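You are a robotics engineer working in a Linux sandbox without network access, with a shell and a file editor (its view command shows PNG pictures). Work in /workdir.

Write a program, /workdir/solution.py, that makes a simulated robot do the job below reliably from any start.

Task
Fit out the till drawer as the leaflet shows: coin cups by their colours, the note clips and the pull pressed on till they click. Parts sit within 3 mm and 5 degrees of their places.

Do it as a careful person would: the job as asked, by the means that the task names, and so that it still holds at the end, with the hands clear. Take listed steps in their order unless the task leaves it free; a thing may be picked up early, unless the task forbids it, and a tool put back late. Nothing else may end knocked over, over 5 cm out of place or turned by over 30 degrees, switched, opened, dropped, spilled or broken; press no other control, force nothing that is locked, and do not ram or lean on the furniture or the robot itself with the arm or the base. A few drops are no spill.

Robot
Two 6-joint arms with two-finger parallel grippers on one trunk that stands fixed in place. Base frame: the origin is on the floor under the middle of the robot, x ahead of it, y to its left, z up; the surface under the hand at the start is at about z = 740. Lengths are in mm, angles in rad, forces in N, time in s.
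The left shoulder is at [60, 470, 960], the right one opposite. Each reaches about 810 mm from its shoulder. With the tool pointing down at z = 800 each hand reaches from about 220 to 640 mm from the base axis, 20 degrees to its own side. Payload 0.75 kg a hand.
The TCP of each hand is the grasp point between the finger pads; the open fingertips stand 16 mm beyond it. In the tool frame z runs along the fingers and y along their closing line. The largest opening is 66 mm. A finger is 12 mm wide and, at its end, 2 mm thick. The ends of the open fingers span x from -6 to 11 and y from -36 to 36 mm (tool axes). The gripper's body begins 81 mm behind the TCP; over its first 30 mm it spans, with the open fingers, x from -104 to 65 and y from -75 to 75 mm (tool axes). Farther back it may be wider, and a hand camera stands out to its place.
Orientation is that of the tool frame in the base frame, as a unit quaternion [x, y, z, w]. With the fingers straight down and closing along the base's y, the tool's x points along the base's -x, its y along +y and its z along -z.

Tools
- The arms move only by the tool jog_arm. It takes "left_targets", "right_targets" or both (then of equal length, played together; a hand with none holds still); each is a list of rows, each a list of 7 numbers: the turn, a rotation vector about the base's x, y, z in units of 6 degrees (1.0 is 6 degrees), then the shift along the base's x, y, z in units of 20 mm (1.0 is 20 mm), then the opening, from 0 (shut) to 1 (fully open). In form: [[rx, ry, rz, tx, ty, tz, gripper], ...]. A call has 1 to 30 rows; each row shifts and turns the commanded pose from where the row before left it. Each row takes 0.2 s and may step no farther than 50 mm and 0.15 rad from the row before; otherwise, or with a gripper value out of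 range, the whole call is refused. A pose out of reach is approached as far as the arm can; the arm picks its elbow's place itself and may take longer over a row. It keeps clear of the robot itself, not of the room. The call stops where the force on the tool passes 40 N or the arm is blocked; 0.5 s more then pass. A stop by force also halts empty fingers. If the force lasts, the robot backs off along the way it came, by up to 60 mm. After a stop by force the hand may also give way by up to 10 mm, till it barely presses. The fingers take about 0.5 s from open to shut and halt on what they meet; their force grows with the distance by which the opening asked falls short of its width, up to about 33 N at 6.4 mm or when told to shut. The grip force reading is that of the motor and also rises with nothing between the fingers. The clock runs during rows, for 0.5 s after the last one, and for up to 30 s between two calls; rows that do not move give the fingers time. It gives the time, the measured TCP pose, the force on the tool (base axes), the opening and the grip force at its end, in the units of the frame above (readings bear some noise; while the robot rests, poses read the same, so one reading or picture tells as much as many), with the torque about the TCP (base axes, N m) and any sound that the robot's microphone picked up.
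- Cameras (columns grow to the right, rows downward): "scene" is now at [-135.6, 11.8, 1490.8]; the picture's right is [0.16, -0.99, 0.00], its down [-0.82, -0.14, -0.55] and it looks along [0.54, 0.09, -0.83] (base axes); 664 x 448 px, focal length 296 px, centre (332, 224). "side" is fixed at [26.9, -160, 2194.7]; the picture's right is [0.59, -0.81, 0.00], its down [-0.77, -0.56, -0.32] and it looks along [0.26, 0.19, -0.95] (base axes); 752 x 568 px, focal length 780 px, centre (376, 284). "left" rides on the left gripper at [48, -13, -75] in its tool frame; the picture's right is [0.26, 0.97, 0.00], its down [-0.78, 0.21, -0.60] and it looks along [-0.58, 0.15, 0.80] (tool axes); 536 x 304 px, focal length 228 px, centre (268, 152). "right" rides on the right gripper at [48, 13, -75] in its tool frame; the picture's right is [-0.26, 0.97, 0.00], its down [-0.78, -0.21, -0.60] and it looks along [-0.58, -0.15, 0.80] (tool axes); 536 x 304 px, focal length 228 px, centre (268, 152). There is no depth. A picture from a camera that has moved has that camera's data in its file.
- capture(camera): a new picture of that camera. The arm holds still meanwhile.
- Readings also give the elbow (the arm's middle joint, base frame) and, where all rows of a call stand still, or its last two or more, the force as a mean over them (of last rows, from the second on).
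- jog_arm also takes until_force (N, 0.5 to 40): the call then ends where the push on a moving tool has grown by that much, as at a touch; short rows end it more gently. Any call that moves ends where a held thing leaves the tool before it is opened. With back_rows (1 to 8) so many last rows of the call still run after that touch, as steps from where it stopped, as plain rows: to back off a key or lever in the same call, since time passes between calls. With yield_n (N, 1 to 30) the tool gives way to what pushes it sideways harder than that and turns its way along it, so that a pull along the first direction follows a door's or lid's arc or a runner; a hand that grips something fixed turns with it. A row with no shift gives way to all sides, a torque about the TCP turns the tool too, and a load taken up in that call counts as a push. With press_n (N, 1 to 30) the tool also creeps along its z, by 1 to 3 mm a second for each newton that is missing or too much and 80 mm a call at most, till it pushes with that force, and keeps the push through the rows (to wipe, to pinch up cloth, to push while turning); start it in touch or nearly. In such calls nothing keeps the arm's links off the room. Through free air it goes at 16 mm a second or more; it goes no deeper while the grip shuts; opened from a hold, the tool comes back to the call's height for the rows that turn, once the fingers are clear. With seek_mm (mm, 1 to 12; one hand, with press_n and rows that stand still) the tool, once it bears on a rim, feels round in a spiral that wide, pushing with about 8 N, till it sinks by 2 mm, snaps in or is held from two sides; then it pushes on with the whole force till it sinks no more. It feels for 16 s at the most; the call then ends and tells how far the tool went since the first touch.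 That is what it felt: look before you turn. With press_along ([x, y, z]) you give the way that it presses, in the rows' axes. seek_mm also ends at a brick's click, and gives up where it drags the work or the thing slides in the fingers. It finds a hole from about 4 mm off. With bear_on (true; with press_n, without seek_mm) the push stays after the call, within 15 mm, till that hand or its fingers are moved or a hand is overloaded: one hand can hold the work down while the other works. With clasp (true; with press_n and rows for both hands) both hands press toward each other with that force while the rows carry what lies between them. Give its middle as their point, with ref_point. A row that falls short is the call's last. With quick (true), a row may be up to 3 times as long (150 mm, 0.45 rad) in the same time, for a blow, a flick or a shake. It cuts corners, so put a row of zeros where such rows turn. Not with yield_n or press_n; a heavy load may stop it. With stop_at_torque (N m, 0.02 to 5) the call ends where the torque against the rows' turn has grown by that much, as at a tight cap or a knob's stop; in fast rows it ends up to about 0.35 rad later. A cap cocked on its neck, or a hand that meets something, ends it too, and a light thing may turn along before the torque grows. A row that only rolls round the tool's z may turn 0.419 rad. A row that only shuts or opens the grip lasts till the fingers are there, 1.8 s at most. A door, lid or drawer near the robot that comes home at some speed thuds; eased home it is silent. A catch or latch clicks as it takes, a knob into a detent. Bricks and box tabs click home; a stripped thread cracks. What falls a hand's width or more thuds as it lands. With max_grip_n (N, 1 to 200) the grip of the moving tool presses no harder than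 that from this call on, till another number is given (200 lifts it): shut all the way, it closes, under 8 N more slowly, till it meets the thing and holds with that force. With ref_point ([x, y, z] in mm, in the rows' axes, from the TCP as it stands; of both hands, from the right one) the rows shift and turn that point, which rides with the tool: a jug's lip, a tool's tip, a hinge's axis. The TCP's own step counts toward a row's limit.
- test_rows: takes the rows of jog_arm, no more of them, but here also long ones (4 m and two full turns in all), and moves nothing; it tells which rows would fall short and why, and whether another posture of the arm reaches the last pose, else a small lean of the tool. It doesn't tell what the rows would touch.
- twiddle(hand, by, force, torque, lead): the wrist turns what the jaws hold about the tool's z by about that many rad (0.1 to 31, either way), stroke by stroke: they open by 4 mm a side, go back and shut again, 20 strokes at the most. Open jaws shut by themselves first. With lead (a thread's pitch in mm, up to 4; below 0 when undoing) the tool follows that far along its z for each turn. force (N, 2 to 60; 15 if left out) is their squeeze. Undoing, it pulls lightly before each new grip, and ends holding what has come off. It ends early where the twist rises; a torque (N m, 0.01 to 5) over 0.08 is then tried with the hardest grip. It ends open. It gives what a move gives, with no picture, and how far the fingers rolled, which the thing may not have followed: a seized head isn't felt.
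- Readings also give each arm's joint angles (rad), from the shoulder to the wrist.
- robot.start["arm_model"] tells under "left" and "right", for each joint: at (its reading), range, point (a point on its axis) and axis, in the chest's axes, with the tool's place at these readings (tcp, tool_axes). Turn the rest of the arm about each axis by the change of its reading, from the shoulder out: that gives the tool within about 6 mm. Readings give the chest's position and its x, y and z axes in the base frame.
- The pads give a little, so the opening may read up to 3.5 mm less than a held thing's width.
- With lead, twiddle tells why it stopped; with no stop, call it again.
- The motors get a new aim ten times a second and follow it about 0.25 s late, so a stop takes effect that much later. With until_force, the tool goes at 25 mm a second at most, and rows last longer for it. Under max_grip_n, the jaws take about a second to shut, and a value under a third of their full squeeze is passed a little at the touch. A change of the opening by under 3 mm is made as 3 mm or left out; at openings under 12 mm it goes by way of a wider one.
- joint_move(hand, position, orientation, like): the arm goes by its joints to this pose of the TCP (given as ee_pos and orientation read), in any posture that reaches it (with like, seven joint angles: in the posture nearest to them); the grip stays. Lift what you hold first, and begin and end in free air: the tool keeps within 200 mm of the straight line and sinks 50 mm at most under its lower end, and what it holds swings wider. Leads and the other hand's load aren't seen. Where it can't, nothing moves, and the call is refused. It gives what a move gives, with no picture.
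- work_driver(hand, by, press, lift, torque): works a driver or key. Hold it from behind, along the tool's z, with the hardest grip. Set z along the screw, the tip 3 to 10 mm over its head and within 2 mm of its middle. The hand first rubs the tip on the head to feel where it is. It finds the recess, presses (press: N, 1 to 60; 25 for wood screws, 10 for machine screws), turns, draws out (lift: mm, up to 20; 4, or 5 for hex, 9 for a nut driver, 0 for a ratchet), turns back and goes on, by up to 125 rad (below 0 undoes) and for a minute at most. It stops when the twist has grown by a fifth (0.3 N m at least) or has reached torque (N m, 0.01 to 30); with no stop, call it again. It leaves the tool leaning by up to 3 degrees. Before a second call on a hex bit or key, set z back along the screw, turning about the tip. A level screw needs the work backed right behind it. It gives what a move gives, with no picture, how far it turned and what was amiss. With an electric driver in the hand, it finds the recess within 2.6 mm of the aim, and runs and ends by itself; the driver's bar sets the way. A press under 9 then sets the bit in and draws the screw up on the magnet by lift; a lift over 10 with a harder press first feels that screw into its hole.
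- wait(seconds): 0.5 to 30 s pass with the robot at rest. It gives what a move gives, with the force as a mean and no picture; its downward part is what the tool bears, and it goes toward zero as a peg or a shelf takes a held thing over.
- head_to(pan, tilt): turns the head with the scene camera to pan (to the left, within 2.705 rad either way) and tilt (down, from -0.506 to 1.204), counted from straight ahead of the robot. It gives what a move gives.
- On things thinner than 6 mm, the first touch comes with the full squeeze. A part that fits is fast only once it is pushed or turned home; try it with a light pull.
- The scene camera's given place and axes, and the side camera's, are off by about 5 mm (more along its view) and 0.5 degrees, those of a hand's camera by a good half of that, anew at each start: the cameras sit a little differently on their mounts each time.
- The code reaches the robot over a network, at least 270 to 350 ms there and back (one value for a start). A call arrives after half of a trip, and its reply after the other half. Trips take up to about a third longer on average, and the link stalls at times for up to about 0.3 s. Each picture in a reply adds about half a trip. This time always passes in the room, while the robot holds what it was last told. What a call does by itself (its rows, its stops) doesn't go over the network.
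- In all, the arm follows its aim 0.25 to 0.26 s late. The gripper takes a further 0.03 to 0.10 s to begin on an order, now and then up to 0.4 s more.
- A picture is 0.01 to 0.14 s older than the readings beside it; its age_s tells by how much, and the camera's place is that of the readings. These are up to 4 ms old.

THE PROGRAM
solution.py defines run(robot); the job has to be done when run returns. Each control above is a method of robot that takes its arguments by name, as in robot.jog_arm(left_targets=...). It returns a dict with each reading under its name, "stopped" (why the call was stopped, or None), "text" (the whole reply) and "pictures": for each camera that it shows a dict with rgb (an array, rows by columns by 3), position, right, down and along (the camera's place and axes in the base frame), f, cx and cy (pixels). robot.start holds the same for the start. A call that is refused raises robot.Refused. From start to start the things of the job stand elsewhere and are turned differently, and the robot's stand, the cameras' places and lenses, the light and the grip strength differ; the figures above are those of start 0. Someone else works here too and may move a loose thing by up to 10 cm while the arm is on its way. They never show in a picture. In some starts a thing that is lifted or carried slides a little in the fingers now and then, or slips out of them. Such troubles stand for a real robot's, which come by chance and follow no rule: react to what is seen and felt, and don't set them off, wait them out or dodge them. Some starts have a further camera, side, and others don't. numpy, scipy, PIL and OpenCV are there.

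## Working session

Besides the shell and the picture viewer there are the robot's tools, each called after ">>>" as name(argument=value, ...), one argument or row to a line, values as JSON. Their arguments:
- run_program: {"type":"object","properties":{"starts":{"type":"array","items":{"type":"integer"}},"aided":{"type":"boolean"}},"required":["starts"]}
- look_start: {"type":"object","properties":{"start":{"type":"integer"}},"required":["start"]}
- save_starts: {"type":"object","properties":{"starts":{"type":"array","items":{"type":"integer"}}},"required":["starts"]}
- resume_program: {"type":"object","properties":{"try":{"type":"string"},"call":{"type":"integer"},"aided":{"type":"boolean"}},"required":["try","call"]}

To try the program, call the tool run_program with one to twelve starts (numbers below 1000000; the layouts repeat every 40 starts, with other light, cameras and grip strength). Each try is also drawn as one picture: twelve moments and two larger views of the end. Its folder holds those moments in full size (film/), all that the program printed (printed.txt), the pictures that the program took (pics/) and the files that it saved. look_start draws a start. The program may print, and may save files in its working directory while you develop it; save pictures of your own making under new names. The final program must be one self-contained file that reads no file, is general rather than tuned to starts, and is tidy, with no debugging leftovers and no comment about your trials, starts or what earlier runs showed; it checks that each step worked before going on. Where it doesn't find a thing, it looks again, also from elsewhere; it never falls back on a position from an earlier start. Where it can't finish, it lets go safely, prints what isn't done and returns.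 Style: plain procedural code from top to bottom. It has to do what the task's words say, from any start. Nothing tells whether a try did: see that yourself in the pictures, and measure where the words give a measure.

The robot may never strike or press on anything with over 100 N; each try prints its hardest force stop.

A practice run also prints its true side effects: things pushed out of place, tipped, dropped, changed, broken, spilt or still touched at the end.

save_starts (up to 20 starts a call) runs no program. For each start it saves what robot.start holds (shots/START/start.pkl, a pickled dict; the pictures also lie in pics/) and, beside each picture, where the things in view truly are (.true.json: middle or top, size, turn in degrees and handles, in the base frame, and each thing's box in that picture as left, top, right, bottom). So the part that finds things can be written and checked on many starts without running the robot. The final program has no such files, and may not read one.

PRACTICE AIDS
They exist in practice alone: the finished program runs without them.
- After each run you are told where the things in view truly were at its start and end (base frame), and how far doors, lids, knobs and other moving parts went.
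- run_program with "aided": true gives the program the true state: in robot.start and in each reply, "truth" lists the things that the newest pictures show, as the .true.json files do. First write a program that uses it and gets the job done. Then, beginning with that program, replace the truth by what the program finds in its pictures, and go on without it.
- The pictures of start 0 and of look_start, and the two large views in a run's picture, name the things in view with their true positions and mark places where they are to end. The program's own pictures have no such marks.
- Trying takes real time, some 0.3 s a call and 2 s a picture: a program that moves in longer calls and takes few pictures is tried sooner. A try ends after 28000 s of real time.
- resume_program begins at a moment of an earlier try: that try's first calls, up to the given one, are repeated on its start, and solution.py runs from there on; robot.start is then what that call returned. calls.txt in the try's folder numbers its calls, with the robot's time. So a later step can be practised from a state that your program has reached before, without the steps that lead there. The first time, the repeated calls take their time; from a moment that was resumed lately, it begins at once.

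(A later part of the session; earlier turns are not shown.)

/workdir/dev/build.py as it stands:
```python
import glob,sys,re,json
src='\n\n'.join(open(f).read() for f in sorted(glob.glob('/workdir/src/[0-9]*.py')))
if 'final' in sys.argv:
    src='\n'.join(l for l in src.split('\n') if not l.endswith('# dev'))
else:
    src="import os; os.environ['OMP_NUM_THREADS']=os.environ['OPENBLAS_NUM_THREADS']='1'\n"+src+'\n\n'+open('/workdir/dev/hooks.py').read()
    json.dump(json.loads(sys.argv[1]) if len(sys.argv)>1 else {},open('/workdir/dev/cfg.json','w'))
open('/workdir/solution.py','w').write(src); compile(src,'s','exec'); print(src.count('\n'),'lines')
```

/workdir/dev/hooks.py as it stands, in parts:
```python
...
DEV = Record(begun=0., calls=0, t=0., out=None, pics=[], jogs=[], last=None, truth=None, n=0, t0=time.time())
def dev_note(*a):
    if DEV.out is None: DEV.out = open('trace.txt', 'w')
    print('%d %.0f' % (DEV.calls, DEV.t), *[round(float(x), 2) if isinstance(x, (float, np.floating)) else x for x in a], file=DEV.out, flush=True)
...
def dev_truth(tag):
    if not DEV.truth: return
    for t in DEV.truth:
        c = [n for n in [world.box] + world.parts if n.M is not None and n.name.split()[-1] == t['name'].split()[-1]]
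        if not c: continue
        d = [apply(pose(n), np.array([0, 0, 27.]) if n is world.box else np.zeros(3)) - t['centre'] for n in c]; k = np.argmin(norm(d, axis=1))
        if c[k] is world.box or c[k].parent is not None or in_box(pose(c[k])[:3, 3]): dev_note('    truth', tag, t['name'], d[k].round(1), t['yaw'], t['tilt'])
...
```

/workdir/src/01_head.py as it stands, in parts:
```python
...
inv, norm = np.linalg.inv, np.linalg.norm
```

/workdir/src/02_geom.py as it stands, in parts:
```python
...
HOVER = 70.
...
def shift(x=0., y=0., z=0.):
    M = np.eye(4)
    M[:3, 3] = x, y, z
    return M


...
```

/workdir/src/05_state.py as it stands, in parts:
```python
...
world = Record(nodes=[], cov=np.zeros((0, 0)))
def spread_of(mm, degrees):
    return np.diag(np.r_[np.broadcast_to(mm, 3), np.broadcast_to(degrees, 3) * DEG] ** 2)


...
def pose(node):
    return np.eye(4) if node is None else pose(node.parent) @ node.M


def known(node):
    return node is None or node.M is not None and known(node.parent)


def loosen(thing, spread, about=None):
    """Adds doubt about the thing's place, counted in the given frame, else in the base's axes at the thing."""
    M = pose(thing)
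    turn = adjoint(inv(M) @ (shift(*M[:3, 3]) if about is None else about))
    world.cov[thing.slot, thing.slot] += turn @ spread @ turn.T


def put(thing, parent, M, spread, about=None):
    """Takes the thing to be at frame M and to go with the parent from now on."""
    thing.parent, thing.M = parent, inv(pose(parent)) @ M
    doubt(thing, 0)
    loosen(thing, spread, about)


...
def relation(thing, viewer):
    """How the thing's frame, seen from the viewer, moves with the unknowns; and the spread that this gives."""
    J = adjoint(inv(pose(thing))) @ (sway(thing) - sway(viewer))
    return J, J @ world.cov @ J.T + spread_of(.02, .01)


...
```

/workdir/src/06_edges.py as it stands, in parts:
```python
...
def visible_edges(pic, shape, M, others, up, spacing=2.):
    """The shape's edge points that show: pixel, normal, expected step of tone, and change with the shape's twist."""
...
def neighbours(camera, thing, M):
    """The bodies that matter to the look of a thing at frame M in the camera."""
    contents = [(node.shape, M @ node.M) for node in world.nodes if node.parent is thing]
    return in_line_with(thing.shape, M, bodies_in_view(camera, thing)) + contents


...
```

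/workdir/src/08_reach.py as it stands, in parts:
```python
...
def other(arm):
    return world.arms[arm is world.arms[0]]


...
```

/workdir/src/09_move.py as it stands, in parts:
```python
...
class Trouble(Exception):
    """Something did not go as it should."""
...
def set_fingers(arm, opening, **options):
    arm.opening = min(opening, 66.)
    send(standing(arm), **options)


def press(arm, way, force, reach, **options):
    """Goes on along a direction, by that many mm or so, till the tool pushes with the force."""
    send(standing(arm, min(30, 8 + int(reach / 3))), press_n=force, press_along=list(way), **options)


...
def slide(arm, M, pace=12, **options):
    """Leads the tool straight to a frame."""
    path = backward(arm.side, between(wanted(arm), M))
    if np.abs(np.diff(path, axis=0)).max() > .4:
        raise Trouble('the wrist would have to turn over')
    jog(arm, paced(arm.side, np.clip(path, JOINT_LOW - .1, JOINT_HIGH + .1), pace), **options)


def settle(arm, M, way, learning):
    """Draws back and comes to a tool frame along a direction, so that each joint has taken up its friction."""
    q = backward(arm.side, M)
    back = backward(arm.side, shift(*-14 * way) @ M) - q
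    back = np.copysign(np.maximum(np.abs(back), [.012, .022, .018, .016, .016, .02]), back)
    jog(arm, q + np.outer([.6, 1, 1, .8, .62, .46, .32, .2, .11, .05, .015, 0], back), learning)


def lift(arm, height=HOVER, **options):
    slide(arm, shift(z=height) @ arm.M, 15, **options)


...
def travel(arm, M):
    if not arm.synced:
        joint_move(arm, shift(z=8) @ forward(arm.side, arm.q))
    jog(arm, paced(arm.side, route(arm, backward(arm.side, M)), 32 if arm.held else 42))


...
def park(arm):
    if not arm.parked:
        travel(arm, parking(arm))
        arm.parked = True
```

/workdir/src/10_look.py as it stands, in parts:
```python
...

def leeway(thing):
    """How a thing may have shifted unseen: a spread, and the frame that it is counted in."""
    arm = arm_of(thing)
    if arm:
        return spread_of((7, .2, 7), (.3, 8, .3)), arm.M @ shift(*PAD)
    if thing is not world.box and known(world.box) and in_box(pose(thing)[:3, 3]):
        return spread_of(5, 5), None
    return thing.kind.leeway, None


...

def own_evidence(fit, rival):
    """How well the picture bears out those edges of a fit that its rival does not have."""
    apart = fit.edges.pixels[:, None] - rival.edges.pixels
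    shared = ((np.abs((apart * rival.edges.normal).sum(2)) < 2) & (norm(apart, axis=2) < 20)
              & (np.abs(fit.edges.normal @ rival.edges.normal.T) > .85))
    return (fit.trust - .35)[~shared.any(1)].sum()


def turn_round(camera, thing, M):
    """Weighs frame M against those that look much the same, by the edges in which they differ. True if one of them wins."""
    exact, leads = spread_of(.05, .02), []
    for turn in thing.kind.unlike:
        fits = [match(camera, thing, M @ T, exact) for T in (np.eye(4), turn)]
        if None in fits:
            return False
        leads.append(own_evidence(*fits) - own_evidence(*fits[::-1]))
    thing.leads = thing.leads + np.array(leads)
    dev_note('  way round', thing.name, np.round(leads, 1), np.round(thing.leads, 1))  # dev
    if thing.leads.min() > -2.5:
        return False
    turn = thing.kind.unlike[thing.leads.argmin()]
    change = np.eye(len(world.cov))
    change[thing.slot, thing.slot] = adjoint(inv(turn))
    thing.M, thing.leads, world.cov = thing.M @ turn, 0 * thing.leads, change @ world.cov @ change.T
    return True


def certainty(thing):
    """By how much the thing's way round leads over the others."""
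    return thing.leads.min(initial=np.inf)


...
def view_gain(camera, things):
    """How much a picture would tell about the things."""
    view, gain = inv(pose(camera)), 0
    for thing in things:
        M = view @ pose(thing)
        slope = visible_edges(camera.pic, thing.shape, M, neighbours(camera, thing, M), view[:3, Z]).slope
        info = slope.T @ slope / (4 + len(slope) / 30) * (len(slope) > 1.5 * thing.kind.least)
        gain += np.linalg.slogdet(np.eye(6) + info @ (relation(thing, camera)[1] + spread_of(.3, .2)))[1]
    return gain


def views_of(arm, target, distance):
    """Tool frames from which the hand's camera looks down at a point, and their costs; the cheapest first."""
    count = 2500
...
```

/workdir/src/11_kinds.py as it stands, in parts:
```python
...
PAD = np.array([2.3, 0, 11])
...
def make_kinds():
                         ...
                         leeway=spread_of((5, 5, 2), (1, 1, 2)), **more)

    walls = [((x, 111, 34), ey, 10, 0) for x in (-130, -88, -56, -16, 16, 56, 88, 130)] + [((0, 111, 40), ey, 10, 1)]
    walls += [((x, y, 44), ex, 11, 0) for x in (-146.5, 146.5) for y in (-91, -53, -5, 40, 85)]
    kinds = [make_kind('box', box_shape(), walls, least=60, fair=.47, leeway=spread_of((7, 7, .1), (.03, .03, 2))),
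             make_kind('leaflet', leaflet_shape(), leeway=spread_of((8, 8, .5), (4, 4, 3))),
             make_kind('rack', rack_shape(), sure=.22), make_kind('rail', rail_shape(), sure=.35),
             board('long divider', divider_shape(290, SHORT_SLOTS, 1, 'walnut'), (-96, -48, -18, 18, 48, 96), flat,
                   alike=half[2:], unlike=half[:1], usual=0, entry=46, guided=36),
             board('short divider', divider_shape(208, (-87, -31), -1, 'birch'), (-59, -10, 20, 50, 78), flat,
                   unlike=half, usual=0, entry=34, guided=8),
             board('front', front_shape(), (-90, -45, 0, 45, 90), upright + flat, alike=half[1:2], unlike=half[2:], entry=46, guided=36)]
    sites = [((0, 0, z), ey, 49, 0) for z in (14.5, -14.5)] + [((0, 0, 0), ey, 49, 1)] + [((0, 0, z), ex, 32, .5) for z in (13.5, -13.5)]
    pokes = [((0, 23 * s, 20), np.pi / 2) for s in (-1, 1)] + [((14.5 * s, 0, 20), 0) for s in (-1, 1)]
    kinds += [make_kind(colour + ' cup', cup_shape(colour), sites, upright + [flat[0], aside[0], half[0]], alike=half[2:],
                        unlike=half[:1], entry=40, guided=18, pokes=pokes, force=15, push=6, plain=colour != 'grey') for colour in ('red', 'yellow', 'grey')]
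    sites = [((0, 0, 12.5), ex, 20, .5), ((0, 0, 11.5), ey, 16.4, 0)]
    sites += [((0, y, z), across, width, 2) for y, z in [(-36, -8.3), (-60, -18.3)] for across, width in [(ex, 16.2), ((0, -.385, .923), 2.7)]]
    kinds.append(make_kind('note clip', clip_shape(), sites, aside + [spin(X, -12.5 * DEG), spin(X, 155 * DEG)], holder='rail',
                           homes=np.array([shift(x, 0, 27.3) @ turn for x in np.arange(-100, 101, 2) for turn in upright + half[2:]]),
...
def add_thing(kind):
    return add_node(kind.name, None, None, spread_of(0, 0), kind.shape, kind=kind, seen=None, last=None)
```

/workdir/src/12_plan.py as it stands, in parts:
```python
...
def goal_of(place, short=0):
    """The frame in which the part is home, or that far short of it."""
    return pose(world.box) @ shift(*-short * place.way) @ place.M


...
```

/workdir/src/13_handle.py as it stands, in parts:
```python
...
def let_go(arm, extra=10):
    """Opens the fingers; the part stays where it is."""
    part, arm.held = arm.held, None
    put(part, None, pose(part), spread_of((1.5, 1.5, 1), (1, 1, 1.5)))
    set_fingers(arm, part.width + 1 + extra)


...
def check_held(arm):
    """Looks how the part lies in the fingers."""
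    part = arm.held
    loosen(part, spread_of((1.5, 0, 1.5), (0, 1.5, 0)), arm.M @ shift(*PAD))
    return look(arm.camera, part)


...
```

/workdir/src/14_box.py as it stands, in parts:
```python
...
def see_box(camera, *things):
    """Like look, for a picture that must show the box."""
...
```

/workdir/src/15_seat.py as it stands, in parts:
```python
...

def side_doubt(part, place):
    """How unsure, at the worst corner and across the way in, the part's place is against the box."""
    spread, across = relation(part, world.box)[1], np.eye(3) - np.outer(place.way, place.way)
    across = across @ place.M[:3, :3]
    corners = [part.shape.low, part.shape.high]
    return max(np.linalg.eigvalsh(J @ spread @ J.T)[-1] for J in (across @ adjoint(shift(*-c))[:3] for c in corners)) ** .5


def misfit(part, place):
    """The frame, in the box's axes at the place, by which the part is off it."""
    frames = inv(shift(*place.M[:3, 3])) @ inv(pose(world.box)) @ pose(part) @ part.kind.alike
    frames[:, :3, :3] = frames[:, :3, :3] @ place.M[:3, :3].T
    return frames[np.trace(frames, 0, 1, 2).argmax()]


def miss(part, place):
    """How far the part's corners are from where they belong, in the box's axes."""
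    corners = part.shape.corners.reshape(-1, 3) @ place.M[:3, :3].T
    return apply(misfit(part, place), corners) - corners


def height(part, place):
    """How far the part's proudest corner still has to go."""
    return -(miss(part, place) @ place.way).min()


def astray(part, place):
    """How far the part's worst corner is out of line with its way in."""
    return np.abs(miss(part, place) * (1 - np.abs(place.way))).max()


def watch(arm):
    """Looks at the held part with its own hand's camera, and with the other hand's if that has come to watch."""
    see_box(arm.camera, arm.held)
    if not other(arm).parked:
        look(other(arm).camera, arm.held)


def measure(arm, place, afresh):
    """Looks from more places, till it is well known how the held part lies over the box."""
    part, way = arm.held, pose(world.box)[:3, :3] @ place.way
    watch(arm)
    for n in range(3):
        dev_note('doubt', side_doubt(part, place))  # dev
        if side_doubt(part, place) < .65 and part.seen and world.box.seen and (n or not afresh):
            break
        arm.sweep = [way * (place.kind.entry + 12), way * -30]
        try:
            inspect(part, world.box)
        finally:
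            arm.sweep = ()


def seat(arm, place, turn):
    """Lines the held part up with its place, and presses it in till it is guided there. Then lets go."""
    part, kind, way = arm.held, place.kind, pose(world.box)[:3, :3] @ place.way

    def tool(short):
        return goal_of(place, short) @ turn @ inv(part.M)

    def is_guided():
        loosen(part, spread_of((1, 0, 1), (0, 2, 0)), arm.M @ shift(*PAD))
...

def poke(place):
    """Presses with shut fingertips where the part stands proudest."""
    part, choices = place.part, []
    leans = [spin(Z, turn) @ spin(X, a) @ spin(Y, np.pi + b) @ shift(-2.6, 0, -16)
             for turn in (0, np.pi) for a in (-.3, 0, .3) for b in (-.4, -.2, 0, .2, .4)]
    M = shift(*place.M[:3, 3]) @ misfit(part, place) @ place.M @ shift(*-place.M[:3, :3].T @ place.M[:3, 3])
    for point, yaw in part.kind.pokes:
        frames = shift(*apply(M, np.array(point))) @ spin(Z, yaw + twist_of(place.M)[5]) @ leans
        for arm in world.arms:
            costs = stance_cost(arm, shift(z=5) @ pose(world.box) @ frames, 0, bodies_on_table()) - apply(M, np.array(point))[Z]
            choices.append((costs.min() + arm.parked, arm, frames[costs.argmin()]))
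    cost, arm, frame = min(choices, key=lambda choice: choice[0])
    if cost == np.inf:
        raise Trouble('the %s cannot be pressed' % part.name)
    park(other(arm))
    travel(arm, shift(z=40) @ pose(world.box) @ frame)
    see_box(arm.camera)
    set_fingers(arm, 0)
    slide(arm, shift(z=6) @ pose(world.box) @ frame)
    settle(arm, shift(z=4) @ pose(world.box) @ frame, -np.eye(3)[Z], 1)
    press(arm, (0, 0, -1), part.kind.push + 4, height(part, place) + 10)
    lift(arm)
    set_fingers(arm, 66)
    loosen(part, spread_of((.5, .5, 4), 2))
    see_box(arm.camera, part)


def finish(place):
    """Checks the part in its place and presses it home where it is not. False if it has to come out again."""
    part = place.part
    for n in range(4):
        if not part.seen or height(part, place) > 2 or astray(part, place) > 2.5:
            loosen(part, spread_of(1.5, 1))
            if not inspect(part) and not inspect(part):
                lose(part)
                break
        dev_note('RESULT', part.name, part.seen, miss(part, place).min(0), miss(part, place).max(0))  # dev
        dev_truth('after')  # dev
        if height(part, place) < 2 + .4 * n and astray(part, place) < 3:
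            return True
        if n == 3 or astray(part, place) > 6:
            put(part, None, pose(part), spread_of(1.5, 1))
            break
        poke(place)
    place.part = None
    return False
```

>>> run_program(
  starts=[40],
  aided=true,
)

```text
start 40: the program ran to its end; ended at 128 s after 84 calls; force stops 0; side effects: none; picture: runs/020_start40/film.png
truly, at the start (base frame, mm): till drawer box middle [541.0, -10.0, 767.0], turned -89.0 degrees; long divider middle [445.0, -248.0, 757.0], turned -5.0 degrees; long divider middle [441.0, -286.0, 757.0], turned -5.0 degrees; short divider middle [438.0, -324.0, 757.0], turned -5.0 degrees; short divider middle [434.0, -362.0, 757.0], turned -5.0 degrees; short divider middle [431.0, -399.0, 757.0], turned -5.0 degrees; oak front middle [449.0, -205.0, 767.0], turned 175.0 degrees; coin cup middle [412.0, 365.0, 760.0], turned -59.0 degrees; coin cup middle [412.0, 497.0, 760.0], turned 122.0 degrees; coin cup middle [333.0, 151.0, 760.0], turned -86.0 degrees; coin cup middle [351.0, 301.0, 760.0], turned -64.0 degrees; coin cup middle [493.0, 420.0, 760.0], turned -150.0 degrees; coin cup middle [331.0, 374.0, 760.0], turned 58.0 degrees; coin cup middle [360.0, 232.0, 760.0], turned -104.0 degrees; coin cup middle [452.0, 216.0, 760.0], turned -107.0 degrees; brass pull middle [346.0, 54.0, 748.0], turned -91.0 degrees
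truly, at the end (base frame, mm): till drawer box middle [541.0, -10.0, 767.0], turned -89.0 degrees; long divider middle [445.0, -248.0, 757.0], turned -5.0 degrees; long divider middle [441.0, -286.0, 757.0], turned -5.0 degrees; short divider middle [438.0, -324.0, 757.0], turned -5.0 degrees; short divider middle [434.0, -362.0, 757.0], turned -5.0 degrees; short divider middle [431.0, -399.0, 757.0], turned -5.0 degrees; oak front middle [449.0, -205.0, 767.0], turned 175.0 degrees; coin cup middle [412.0, 365.0, 760.0], turned -59.0 degrees; coin cup middle [412.0, 497.0, 760.0], turned 122.0 degrees; coin cup middle [333.0, 151.0, 760.0], turned -86.0 degrees; coin cup middle [351.0, 301.0, 760.0], turned -64.0 degrees; coin cup middle [493.0, 420.0, 760.0], turned -150.0 degrees; coin cup middle [331.0, 374.0, 760.0], turned 58.0 degrees; coin cup middle [360.0, 232.0, 760.0], turned -104.0 degrees; coin cup middle [452.0, 216.0, 760.0], turned -107.0 degrees; brass pull middle [346.0, 54.0, 748.0], turned -91.0 degrees
1.6 1.2 1.1 1.1 2.8 2.8 2.8 2.8 2.8 2.3 2.3 2.3 2.3 2.2 2.3
   0 0.0 0.0 0.0 -0.3 -0.3 -0.3 -0.6 -0.6 -1.3 -1.3 -1.3 -1.3 -1.8 -1.9 -1.9 -4.2 -4.2 -4.2 -4.2 -4.2 -4.7 -4.7 -4.7 -4.7 -4.9 -4.7
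   1 0.0 0.0 0.0 3.0 3.0 3.0 4.2 4.4 6.9 6.9 6.9 6.9 9.0 9.1 9.1 9.0 9.0 9.0 9.0 9.0 8.8 9.2 12.6 12.6 13.0 12.9
   2 0.0 0.0 0.0 -6.6 -6.6 -6.6 -9.0 -9.0 -11.8 -11.8 -11.8 -11.8 -13.7 -13.8 -13.8 -13.4 -13.4 -13.4 -13.4 -13.4 -18.4 -18.7 -22.8 -22.8 -23.5 -23.3
   3 0.0 0.0 0.0 -0.1 -0.1 -0.1 -0.2 -0.2 0.3 0.3 0.3 0.3 0.1 0.0 0.0 -0.1 -0.1 -0.1 -0.1 -0.1 -0.3 -0.3 -0.3 -0.3 -0.3 -0.3
   4 0.0 0.0 0.0 2.4 2.4 2.4 4.5 4.4 4.3 4.3 4.3 4.3 4.8 4.7 4.7 5.0 5.0 5.0 5.0 5.0 8.1 7.7 7.9 7.9 9.2 9.4
   5 0.0 0.0 0.0 -2.0 -2.0 -2.0 -3.0 -3.0 -3.0 -3.0 -3.0 -3.0 -3.0 -3.0 -3.0 -7.0 -7.0 -7.0 -7.0 -7.0 -7.0 -7.0 -7.0 -7.0 -7.0 -7.0
loop round
   x 0.0 1.0 0.5 1.5 1.6 2.3 2.1 1.8 1.7 1.9 1.1 1.3
   y 0.0 -0.2 -0.6 -0.7 -0.7 0.2 -0.1 -0.9 -0.7 -0.3 -0.9 -0.7
   z 0.0 0.1 0.8 1.1 0.3 0.6 1.1 0.9 1.6 0.6 1.3 0.9
   a 0.0 0.9 1.0 0.4 0.4 1.7 2.8 0.5 1.4 0.2 1.3 1.6
   b 0.0 -0.0 -0.1 0.8 0.7 -0.4 -1.7 0.4 -0.4 1.0 -0.1 -0.3
   c 0.0 -1.2 -1.1 -0.7 -0.8 -0.6 -0.7 -1.3 -1.0 -0.7 -0.5 -0.5
   0 0.0 -1.9 -1.8 -3.4 -3.5 -3.3 -3.4 -4.0 -3.7 -3.4 -3.2 -3.2
   1 0.0 1.3 -1.8 0.6 1.8 4.1 1.1 0.9 -0.7 3.4 -2.0 -0.7
   2 0.0 -2.8 0.4 -5.0 -4.4 -9.6 -6.0 -4.9 -4.6 -8.2 -1.1 -2.0
   3 0.0 0.7 0.7 0.8 0.8 0.9 0.8 0.6 0.8 0.8 0.9 0.9
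   4 0.0 0.8 0.7 4.7 2.7 4.0 1.7 3.9 4.0 5.4 2.1 1.4
   5 0.0 -1.0 -1.0 -3.0 -3.0 -3.0 -3.0 -3.0 -3.0 -3.0 -3.0 -3.0
loop odd
   x 0.0 -0.5 0.2 0.3 1.1 0.4 -0.1 0.4 1.5 0.9 1.8 0.8
   y 0.0 -1.2 -0.3 1.0 0.9 0.2 0.9 0.6 0.9 1.1 2.0 -0.1
   z 0.0 -0.0 1.0 1.2 1.0 1.8 1.0 1.4 0.6 1.5 2.8 1.6
   a 0.0 -3.2 -0.6 -4.6 -5.7 -6.9 -2.9 -5.8 -6.6 -2.9 1.0 -6.1
   b 0.0 2.8 0.3 0.2 -1.6 -2.8 1.1 -1.2 -3.3 1.5 -1.3 -0.7
   c 0.0 -0.8 -1.5 3.4 0.7 -2.0 6.4 1.1 1.6 3.1 0.4 1.5
joint_move
   x 0.0 0.1 -0.6 0.3 0.0 -0.4 -0.2 -0.3 -0.1 -0.8
   y 0.0 -0.0 0.5 0.3 0.3 0.1 0.7 0.7 -0.0 0.6
   z 0.0 0.1 -0.7 -0.2 -0.3 -0.7 -0.3 -0.5 -0.7 -0.0
   a 0.0 1.7 -1.9 -1.8 -0.5 -1.7 -1.7 -0.4 -0.2 1.0
   b 0.0 1.3 -1.7 -2.5 -3.5 -2.3 -2.1 -2.1 -3.2 -3.3
   c 0.0 -4.0 -2.3 -3.5 -4.1 -3.9 -3.5 -4.1 -4.9 -2.6
   0 0.0 -1.0 2.6 1.2 1.6 1.9 2.4 2.2 1.1 2.7
   1 0.0 -0.1 0.9 1.3 -0.2 0.1 1.5 0.9 -0.6 -2.3
   2 0.0 -0.1 0.9 -1.6 1.5 2.3 -1.5 0.2 3.6 4.1
   3 0.0 2.4 -2.8 -3.3 -3.1 -3.0 -2.9 -1.9 -2.6 -1.7
   4 0.0 -0.1 -1.7 -0.2 -3.3 -2.8 -0.2 -2.3 -5.1 -4.8
   5 0.0 2.0 6.0 6.0 7.0 7.0 7.0 7.0 7.0 6.0
```

```bash
cd /workdir; head -12 runs/020_start40/printed.txt; sed -n '20,30p' runs/020_start40/calls.txt | cut -c1-250
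```

```text
zero
   x 0.0 0.0 0.0 0.0 0.0 0.1 0.1 0.1
   y 0.0 0.0 0.0 0.0 0.0 -0.0 -0.0 -0.0
   z 0.0 0.0 0.0 0.0 0.0 0.0 0.0 0.0
x .25mm
   x 0.0 0.0 0.0 1.0 1.0 1.0 1.3 1.3 1.9 1.9 1.9 1.9 2.3 2.4 2.4 3.1 3.1 3.1 3.1 3.1 4.0 4.1 4.7 4.7 4.7 4.6
   y 0.0 0.0 0.0 0.8 0.8 0.8 0.8 0.8 1.1 1.1 1.1 1.1 1.1 1.1 1.1 0.1 0.1 0.1 0.1 0.1 0.6 0.7 1.3 1.3 1.2 1.2
   z 0.0 0.0 0.0 0.3 0.3 0.3 0.4 0.3 -0.2 -0.2 -0.2 -0.2 -0.7 -0.7 -0.7 -0.8 -0.8 -0.8 -0.8 -0.8 0.7 0.6 -0.0 -0.0 0.0 0.0
   a 0.0 0.0 0.0 0.7 0.7 0.7 0.0 -0.0 0.6 0.6 0.6 0.6 0.0 0.1 0.1 -0.5 -0.5 -0.5 -0.5 -0.5 0.9 1.2 1.4 1.4 0.7 0.6
   b 0.0 0.0 0.0 -0.8 -0.8 -0.8 -0.3 -0.3 -0.2 -0.2 -0.2 -0.2 0.1 -0.0 -0.0 0.5 0.5 0.5 0.5 0.5 -1.2 -1.5 -1.7 -1.7 -1.1 -0.9
   c 0.0 0.0 0.0 1.8 1.8 1.8 2.4 2.4 1.6 1.6 1.6 1.6 1.2 1.1 1.1 2.8 2.8 2.8 2.8 2.8 2.3 2.3 2.3 2.3 2.2 2.3
   0 0.0 0.0 0.0 -0.3 -0.3 -0.3 -0.6 -0.6 -1.3 -1.3 -1.3 -1.3 -1.8 -1.9 -1.9 -4.2 -4.2 -4.2 -4.2 -4.2 -4.7 -4.7 -4.7 -4.7 -4.9 -4.7
20 28.6 s jog_arm
21 29.7 s jog_arm
22 30.9 s jog_arm
23 31.9 s jog_arm
24 33.0 s jog_arm
25 34.1 s jog_arm
26 35.1 s jog_arm
27 36.2 s jog_arm
28 37.3 s jog_arm
29 38.4 s jog_arm
30 39.5 s jog_arm
```

```bash
cd /workdir; R=runs/018_start40; awk '$1>=256 && $1<=289' $R/trace.txt | grep "short\|pick" | grep -v again | cut -c1-140; awk '$1>=430 && $1<=449' $R/trace.txt | grep "front\|pick" | grep -v again | cut -c1-140; cd dev; python3 ov.py 018_start40 2 0.6 268 272 434 436
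```

```text
256 450 STEP 2 short divider cpu 3 real 716
256 450 pick cost 6.14 ['short divider', 'right'] [np.int64(68), 13]
260 463     fit r short divider  n124 s0.56 w0.17 u0 d0.4 BAD
260 463   way round short divider [-7.9 -7.9 -5.3] [-7.9 -7.9 -5.3]
260 463     fit r short divider  n66 s0.74 w0.72 u0 d0.2 
260 463   way round short divider [8.7 3.4 0.4] [8.7 3.4 0.4]
262 465     fit r short divider  n93 s0.59 w0.32 u1 d0.5 
262 465   way round short divider [ 4.6  3.1 -0.5] [13.3  6.4 -0.1]
262 465 pick cost 6.14 ['short divider', 'right'] [np.int64(69), 13]
264 468     fit r short divider  n102 s0.64 w0.20 u1 d0.9 
264 468   way round short divider [-5.2 -5.2  3. ] [-5.2 -5.2  3. ]
264 468     fit r short divider  n78 s0.68 w0.67 u1 d0.9 
264 468   way round short divider [5.2 8.2 0. ] [5.2 8.2 0. ]
266 470     fit r short divider  n108 s0.73 w0.70 u2 d1.3 
266 470   way round short divider [7.7 6.5 0.8] [12.9 14.7  0.8]
266 470 pick cost 7.63 ['short divider', 'right'] [np.int64(135), 13]
268 473     fit r short divider  n71 s0.77 w0.77 u1 d0.9 
268 473   way round short divider [4.1 9.1 0. ] [4.1 9.1 0. ]
270 475     fit r short divider  n116 s0.63 w0.60 u5 d2.6 
270 475   way round short divider [ 7.7  7.2 -0.7] [11.8 16.3 -0.7]
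270 475 pick cost 7.63 ['short divider', 'right'] [np.int64(135), 13]
272 478     fit r short divider  n72 s0.79 w0.78 u0 d0.3 
272 478   way round short divider [5.1 9.7 0. ] [17.9 26.9  0.3]
274 481     fit r short divider  n126 s0.80 w0.77 u3 d0.5 
274 481   way round short divider [ 8.3 11.4  5.1] [26.2 38.4  5.4]
274 481 pick cost 7.88 ['short divider', 'right'] [np.int64(135), 13]
276 484     fit r short divider  n73 s0.74 w0.73 u1 d0.6 
276 484   way round short divider [5.6 9.7 0. ] [19.5 25.4  1.8]
278 486     fit r short divider  n107 s0.62 w0.41 u6 d1.8 
278 486   way round short divider [ 4.2  8.4 -1.4] [23.7 33.8  0.4]
278 486 pick cost 7.87 ['short divider', 'right'] [np.int64(167), 13]
280 488     fit r short divider  n86 s0.58 w0.54 u0 d0.8 
280 488   way round short divider [ 5.1 10.5  0. ] [29.8 45.2  1.4]
282 490     fit r short divider  n90 s0.69 w0.56 u1 d0.8 
282 490   way round short divider [ 8.2 18.8 10.4] [38.  64.1 11.7]
282 490 pick cost 7.73 ['short divider', 'right'] [np.int64(135), 13]
284 493     fit r short divider  n70 s0.77 w0.77 u1 d0.9 
284 493   way round short divider [3.9 9.9 0. ] [31.1 49.3  6.4]
286 495     fit r short divider  n68 s0.80 w0.79 u1 d0.4 
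286 495   way round short divider [2.1 8.6 0. ] [33.2 57.9  6.4]
289 500 closed right short divider 6.0 5.1
430 771 STEP 5 front cpu 14 real 1378
430 771 pick cost 0.03 ['front', 'right'] [np.int64(129), 13]
434 779     fit r front  n61 s0.80 w0.79 u1 d0.7 
434 779   way round front [0.] [0.]
436 781     fit r front  n96 s0.72 w0.51 u1 d0.3 
436 781   way round front [1.7] [1.7]
436 781 pick cost 0.03 ['front', 'right'] [np.int64(129), 13]
438 783     fit r front  n62 s0.84 w0.83 u0 d0.3 
438 783   way round front [0.] [2.7]
441 792     fit l front  n139 s0.77 w0.74 u9 d2.0 
441 792   way round front [7.2] [9.8]
441 792 pick cost 0.03 ['front', 'right'] [np.int64(129), 13]
444 801     fit r front  n69 s0.82 w0.82 u0 d0.3 
444 801   way round front [0.] [10.8]
446 804     fit r front  n69 s0.82 w0.81 u0 d0.1 
446 804   way round front [0.] [10.8]
449 809 closed right front 12.0 11.2
```

View /workdir/v/m.png

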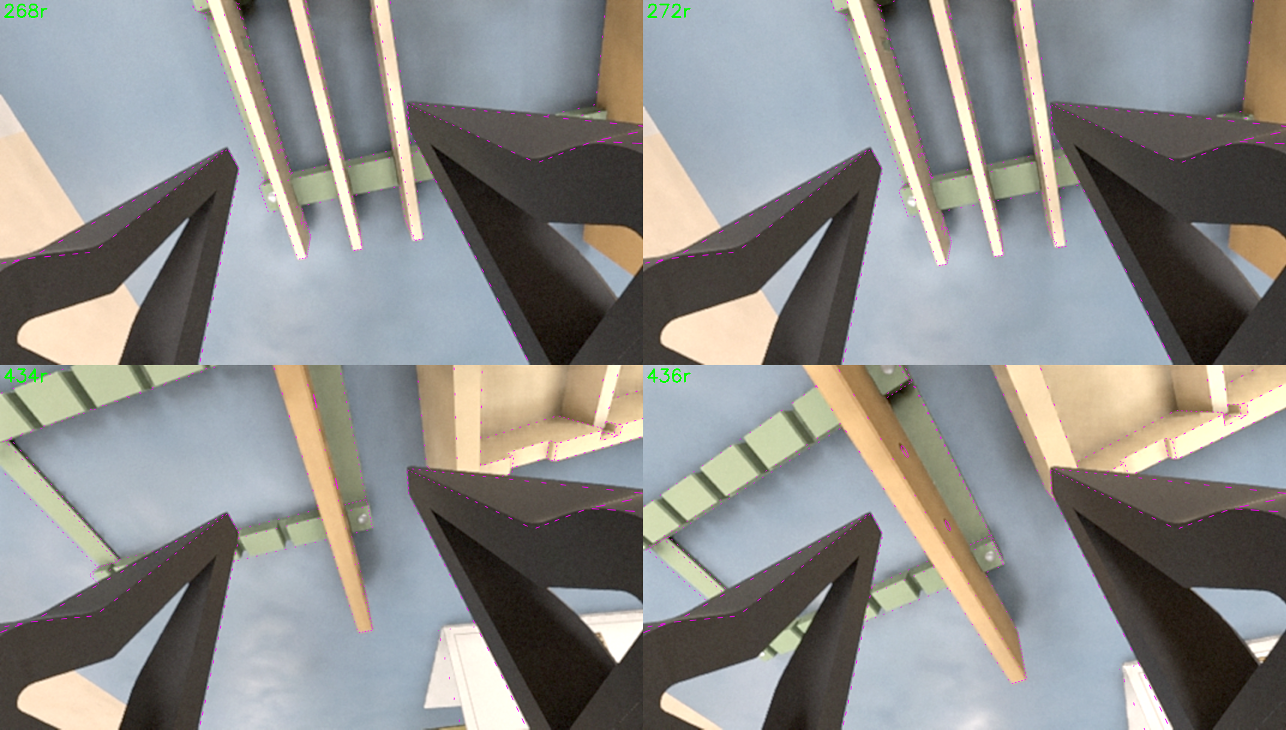

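```bash
cd /workdir; cat > dev/sub.py <<'EOF'
def sub(p,a,b):
    import glob; p=glob.glob('/workdir/src/%02d_*.py'%p)[0] if isinstance(p,int) else p
    s=open(p).read(); assert s.count(a)==1,(p,s.count(a),a); open(p,'w').write(s.replace(a,b))
def swap(p,start,end,new):
    import glob; p=glob.glob('/workdir/src/%02d_*.py'%p)[0]
    s=open(p).read(); i=s.index(start); j=s.index(end,i+1) if end else len(s); open(p,'w').write(s[:i]+new+s[j:])
EOF
cd dev; python3 - <<'EOF'
from sub import *
swap(10,'def own_evidence','def turn_round','''def own_edges(edges, rival):
    """Which of the edge points lie on no edge of the rival."""
    apart = edges.pixels[:, None] - rival.pixels
    return ~((np.abs((apart * rival.normal).sum(2)) < 2) & (norm(apart, axis=2) < 20) & (np.abs(edges.normal @ rival.normal.T) > .85)).any(1)


''')
sub(10,"        leads.append(own_evidence(*fits) - own_evidence(*fits[::-1]))\n",
"        leads.append(np.subtract(*[(a.trust - .35)[own_edges(a.edges, b.edges)].sum() for a, b in (fits, fits[::-1])]))\n")
swap(10,'        M = view @ pose(thing)\n        slope','    return gain','''        M = view @ pose(thing)
        others = neighbours(camera, thing, M)
        edges = visible_edges(camera.pic, thing.shape, M, others, view[:3, Z])
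        info = edges.slope.T @ edges.slope / (4 + len(edges.index) / 30) * (len(edges.index) > 1.5 * thing.kind.least)
        gain += np.linalg.slogdet(np.eye(6) + info @ (relation(thing, camera)[1] + spread_of(.3, .2)))[1]
        if certainty(thing) < 4:
            rival = visible_edges(camera.pic, thing.shape, M @ thing.kind.unlike[thing.leads.argmin()], others, view[:3, Z])
            gain += min(own_edges(edges, rival).sum() + own_edges(rival, edges).sum(), 40) / 4
''')
sub(10,'''    if thing is not world.box and known(world.box) and in_box''','''    if thing.parent is world.box:
        return next(seated_spread(place, 6) for place in world.places if place.part is thing)
    if thing is not world.box and known(world.box) and in_box''')
sub(10,'def leeway(thing):','''def seated_spread(place, depth):
    """The spread of a part that is guided in its place but may stand that far out; and the frame that it is counted in."""
    along, radius = np.abs(place.way), place.kind.shape.radius
    tilts = np.minimum(np.where(along, 40, 57 * depth) / radius, 4)
    return spread_of(np.where(along, depth, .5), tilts), pose(world.box) @ shift(*place.M[:3, 3])


def leeway(thing):''')
sub(9,"[.6, 1, 1, .8, .62, .46, .32, .2, .11, .05, .015, 0]","[1, *np.linspace(1, 0, 8)]")
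swap(15,'def seat(','def poke(','''def tool_for(part, place, short):
    """The tool frame that puts the held part that far short of its place."""
    frames = goal_of(place, short) @ part.kind.alike
    return frames[np.einsum('nij,ij->n', frames[:, :3, :3], pose(part)[:3, :3]).argmax()] @ inv(part.M)


def line_up(arm, place):
    """Brings the held part in line with its place, just short of it."""
    for n in range(7):
        settle(arm, tool_for(arm.held, place, place.kind.entry + 3), way_in(place), max(1 / (n + 1), .3))
        watch(arm) if n < 2 else see_box(arm.camera)
        dev_note('aim', miss(arm.held, place).min(0), miss(arm.held, place).max(0))  # dev
        if astray(arm.held, place) < .6 + .15 * n:
            break
    dev_truth('before')  # dev


def is_guided(arm, place):
    """Whether the held part has gone so far in that its place guides it."""
    part = arm.held
    loosen(part, spread_of((1, 0, 1), (0, 2, 0)), arm.M @ shift(*PAD))
    loosen(world.box, spread_of((1, 1, 0), (0, 0, .3)))
    dev_note('pressed', height(part, place), DEV.last[arm.name + '_wrist_force'])  # dev
    watch(arm)
    dev_note('height', miss(part, place).min(0), miss(part, place).max(0))  # dev
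    dev_truth('pressed')  # dev
    return height(part, place) < place.kind.guided


def insert(arm, place):
    """Takes the lined-up part in. A long board would pivot and jam if one end were caught, so it first goes only a little way."""
    kind = place.kind
    if kind.shape.radius > 120:
        slide(arm, tool_for(arm.held, place, kind.entry - 9), 2.5, learning=0)
        if not is_guided(arm, place):
            return False
    press(arm, way_in(place), kind.push, kind.entry + 3)
    if is_guided(arm, place):
        return True
    press(arm, way_in(place), kind.push, 60, seek_mm=3)
    return is_guided(arm, place)


def leave_in(arm, place):
    """Lets go of the part in its place, and looks at it from above."""
    part, off = arm.held, miss(arm.held, place)
    M = inv(shift(*misfit(part, place)[:3, 3] * (1 - np.abs(place.way))) @ inv(pose(world.box))) 
    M = pose(world.box) @ shift(*-misfit(part, place)[:3, 3] * (1 - np.abs(place.way))) @ inv(pose(world.box)) @ pose(part)
    let_go(arm, 5)
    place.part = part
    put(part, world.box, M, *seated_spread(place, np.clip(np.abs(off @ place.way).max() / 2, .6, 10)))
    lift(arm, 12)
    lift(arm, HOVER - 12)
    set_fingers(arm, 66)
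    see_box(arm.camera, part)


def seat(arm, place, turn):
    """Brings the held part over its place and tries till it goes in."""
    part, entry = arm.held, place.kind.entry
    park(other(arm))
    travel(arm, shift(z=max(HOVER + (entry + 14) * place.way[Z], 15)) @ goal_of(place, entry + 14) @ turn @ inv(part.M))
    check_held(arm)
    for attempt in range(6):
        slide(arm, tool_for(part, place, entry + 12), 8)
        measure(arm, place, attempt)
        line_up(arm, place)
        if insert(arm, place):
            return leave_in(arm, place)
        part.leads = np.minimum(part.leads, 2)
        slide(arm, shift(*-way_in(place) * (entry + 12 + (miss(part, place) @ place.way).max())) @ arm.M, 8)
    raise Trouble('the %s does not go in' % part.name)


''')
sub(15,"    M = inv(shift(*misfit(part, place)[:3, 3] * (1 - np.abs(place.way))) @ inv(pose(world.box))) \n","")
sub(15,"    part, way = arm.held, pose(world.box)[:3, :3] @ place.way\n","    part, way = arm.held, way_in(place)\n")
sub(15,"def side_doubt(",'''def way_in(place):
    return pose(world.box)[:3, :3] @ place.way


def side_doubt(''')
sub(15,"    loosen(part, spread_of((.5, .5, 4), 2))\n","    loosen(part, *seated_spread(place, 4))\n")
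sub(15,"            loosen(part, spread_of(1.5, 1))\n","            loosen(part, *seated_spread(place, 1.5))\n")
sub(11,"usual=0, entry=46, guided=36)","usual=0, entry=46, guided=42)")
sub(11,"unlike=half[2:], entry=46, guided=36)","unlike=half[2:], entry=46, guided=42)")
sub(11,"seen=None, last=None)","seen=None, last=None, leads=np.zeros(0))")
EOF
cd ..; ls runs/018_start40/ck*; python3 dev/build.py '{"resume":["018_start40",430],"rekind":1,"steps":[5,6,7,8],"limit":330}'
```

```text
runs/018_start40/ck_256.pkl
runs/018_start40/ck_256_450.5.t
runs/018_start40/ck_332.pkl
runs/018_start40/ck_332_579.8.t
runs/018_start40/ck_374.pkl
runs/018_start40/ck_374_653.5.t
runs/018_start40/ck_430.pkl
runs/018_start40/ck_430_770.8.t
2098 lines
```

>>> resume_program(
  try="018_start40",
  call=430,
  aided=true,
)

```text
start 40: the program ran to its end; ended at 1060 s after 159 calls; force stops 0; side effects: none; picture: runs/021_start40/film.png
truly, at the start (base frame, mm): till drawer box middle [541.0, -10.0, 767.0], turned -89.0 degrees; long divider middle [445.0, -248.0, 757.0], turned -5.0 degrees; long divider middle [441.0, -286.0, 757.0], turned -5.0 degrees; short divider middle [438.0, -324.0, 757.0], turned -5.0 degrees; short divider middle [434.0, -362.0, 757.0], turned -5.0 degrees; short divider middle [431.0, -399.0, 757.0], turned -5.0 degrees; oak front middle [449.0, -205.0, 767.0], turned 175.0 degrees; coin cup middle [412.0, 365.0, 760.0], turned -59.0 degrees; coin cup middle [412.0, 497.0, 760.0], turned 122.0 degrees; coin cup middle [333.0, 151.0, 760.0], turned -86.0 degrees; coin cup middle [351.0, 301.0, 760.0], turned -64.0 degrees; coin cup middle [493.0, 420.0, 760.0], turned -150.0 degrees; coin cup middle [331.0, 374.0,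 760.0], turned 58.0 degrees; coin cup middle [360.0, 232.0, 760.0], turned -104.0 degrees; coin cup middle [452.0, 216.0, 760.0], turned -107.0 degrees; brass pull middle [346.0, 54.0, 748.0], turned -91.0 degrees
truly, at the end (base frame, mm): till drawer box middle [392.0, 22.0, 767.0], turned -93.0 degrees; long divider middle [367.0, 23.0, 761.0], turned 87.0 degrees; long divider middle [311.0, 26.0, 761.0], turned 87.0 degrees; short divider middle [398.0, 21.0, 761.0], turned -3.0 degrees; short divider middle [402.0, 93.0, 771.0], turned -3.0 degrees; short divider middle [401.0, -51.0, 784.0], turned -3.0 degrees; oak front middle [287.0, 28.0, 771.0], turned -93.0 degrees; coin cup middle [343.0, 116.0, 768.0], turned -92.0 degrees; coin cup middle [342.0, 75.0, 768.0], turned 87.0 degrees; coin cup middle [346.0, 149.0, 768.0], turned -93.0 degrees; coin cup middle [351.0, 301.0, 760.0], turned -64.0 degrees; coin cup middle [493.0, 420.0, 760.0], turned -150.0 degrees; coin cup middle [331.0, 374.0, 760.0], turned 58.0 degrees; coin cup middle [360.0, 232.0, 760.0], turned -104.0 degrees; coin cup middle [452.0, 216.0, 760.0], turned -107.0 degrees; brass pull middle [497.0, 308.0, 748.0], turned -29.0 degrees
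```

```bash
cd /workdir; R=runs/021_start40; grep "truth.*short" $R/trace.txt | head -4;  grep -v "fit \|finds\|detect\|way round\|reply" $R/trace.txt | grep -v "truth.*\(divider\|after\|pressed\)" | cut -c1-150 | head -130
```

```text
464 828     truth before short divider [ 2.6 -1.7 -0.6] -3.0 0
464 828     truth before short divider [  4.3  -1.5 -10.4] -2.0 4
464 828     truth before short divider [ -4.3   0.  -24.8] -3.0 6
467 831     truth pressed short divider [ 2.7 -1.5 -0.6] -3.0 0
430 771 STEP 5 front cpu 2 real 426
430 771 pick cost 0.03 ['front', 'right'] [np.int64(129), 13]
437 780 pick cost 0.04 ['front', 'right'] [np.int64(129), 13]
445 796 closed right front 12.0 11.2
446 798 direct [0.02  inf]
450 805 doubt 2.38
452 810 doubt 0.78
454 813 doubt 0.53
457 817 aim [-2.04 -1.2  52.42] [-1.33  1.1  56.27]
460 821 aim [ 0.1  -1.07 47.08] [ 0.18 -0.3  47.47]
462 824 aim [ 0.41  1.14 51.44] [ 0.46  1.46 51.71]
464 828 aim [ 0.6  -0.41 47.84] [ 0.67  0.8  47.93]
464 828     truth before till drawer box [ 2.4 -0.8  0. ] -93.0 0
464 828     truth before oak front [ 2.8 -0.9  0.2] -93.0 90
465 831 pressed 38.22 [0.5, -0.8, 0.7]
467 831 height [ 0.41 -0.26 35.58] [ 0.8   0.46 37.87]
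468 838 pressed 2.11 [-1.6, -4.7, 12.5]
470 838 height [-0.24 -0.36 -1.67] [0.13 0.71 0.33]
475 845 RESULT front True [-0.37 -0.61 -1.55] [0.14 0.48 1.27]
475 845 STEP 6 red cup cpu 5 real 569
475 845 pick cost 0.49 ['red cup', 'left'] [np.int64(24), 13]
484 863 closed left red cup 49 48.3
485 865 direct [0.6  0.82]
489 870 doubt 0.28
491 873 aim [ 0.17 -0.83 43.2 ] [ 0.43 -0.6  43.34]
493 876 aim [-0.39 -1.17 41.06] [-0.33 -1.12 41.09]
495 880 aim [-0.43  1.26 43.4 ] [-0.09  1.31 43.72]
497 883 aim [-0.59  0.33 42.13] [-0.37  0.47 42.26]
497 883     truth before till drawer box [ 2.3 -0.1  0. ] -93.0 0
497 883     truth before oak front [ 2.4 -1.2  0.2] -93.0 90
497 883     truth before coin cup [ 2.6  0.1 -0.5] -93.0 3
498 889 pressed -0.86 [-0.1, -0.4, 7.1]
500 889 height [ 1.9   0.3  -0.31] [ 1.92  0.47 -0.12]
505 896 RESULT red cup True [ 0.99 -0.21  0.07] [1.61 0.14 0.97]
505 896 STEP 7 red cup cpu 6 real 657
505 896 pick cost 0.33 ['red cup', 'left'] [np.int64(25), 13]
513 909 closed left red cup 49 48.3
514 911 direct [inf inf]
514 911 change 5.3 25 False True
520 921 pick cost 0.3 ['red cup', 'left'] [np.int64(25), 13]
527 931 closed left red cup 49 48.3
528 933 direct [1.33 1.02]
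532 938 doubt 0.39
534 942 aim [ 2.59  0.52 44.18] [ 2.78  0.79 44.56]
536 945 aim [-0.99  0.36 42.07] [-0.85  0.51 42.2 ]
538 948 aim [-0.8   0.04 42.81] [-0.65  0.11 42.85]
538 948     truth before till drawer box [ 2.3  0.3 -0. ] -93.0 0
538 948     truth before oak front [ 2.3 -0.9  0.1] -93.0 90
538 948     truth before coin cup [ 2.6 -0.3  0.1] -93.0 0
538 948     truth before coin cup [1.7 0.7 0.8] -93.0 0
539 954 pressed 38.25 [0.9, -1.9, 8.4]
540 954 height [ 1.51  0.1  37.47] [ 3.65  0.46 39.35]
541 972 pressed 30.09 [-5.5, -3.8, 9.3]
542 972 height [-7.42 -0.97 25.67] [11.28  0.36 40.55]
545 979 doubt 0.61
547 984 doubt 0.47
550 987 aim [ 0.01 -0.13 43.82] [ 0.18  0.09 44.14]
550 987     truth before till drawer box [ 1.9 -0.6 -0.1] -93.0 0
550 987     truth before oak front [ 2.  -1.5  0.1] -93.0 90
550 987     truth before coin cup [ 2.5 -0.9  0.2] -93.0 0
550 987     truth before coin cup [ 0.9 -2.1  0.8] -93.0 0
551 994 pressed 1.49 [-1.1, 1.5, 6.7]
553 994 height [ 0.69 -0.56  1.44] [ 1.52 -0.11  1.69]
558 1002 RESULT red cup True [-0.66 -0.67  0.86] [0.64 0.12 1.56]
558 1002 STEP 8 red cup cpu 9 real 852
558 1002 pick cost 0.2 ['red cup', 'left'] [np.int64(24), 13]
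567 1019 closed left red cup 49 48.3
568 1021 direct [0.81 1.12]
572 1028 doubt 0.36
574 1031 aim [ 1.29 -0.51 41.26] [ 1.34 -0.27 41.57]
576 1034 aim [-0.56  0.87 42.68] [-0.47  0.94 42.82]
578 1038 aim [ 0.22  1.06 43.33] [ 0.49  1.35 43.85]
580 1041 aim [-0.64  0.13 42.41] [-0.43  0.3  42.73]
580 1041     truth before till drawer box [ 2.1 -0.  -0.1] -93.0 0
580 1041     truth before oak front [ 2.2 -0.5  0. ] -93.0 90
580 1041     truth before coin cup [2.6 1.1 1.4] -92.0 0
580 1041     truth before coin cup [ 2.2 -0.4 -0.3] 87.0 1
580 1041     truth before coin cup [ 1.4 -1.3  0.7] -93.0 0
581 1047 pressed -0.68 [-1.5, 1.8, 7.0]
582 1047 height [ 1.84  0.68 -0.35] [ 1.91  0.81 -0.16]
587 1054 RESULT red cup True [0.79 0.19 0.33] [1.03 0.35 0.63]
589 1060 STEP -1 pull cpu 10 real 930
```

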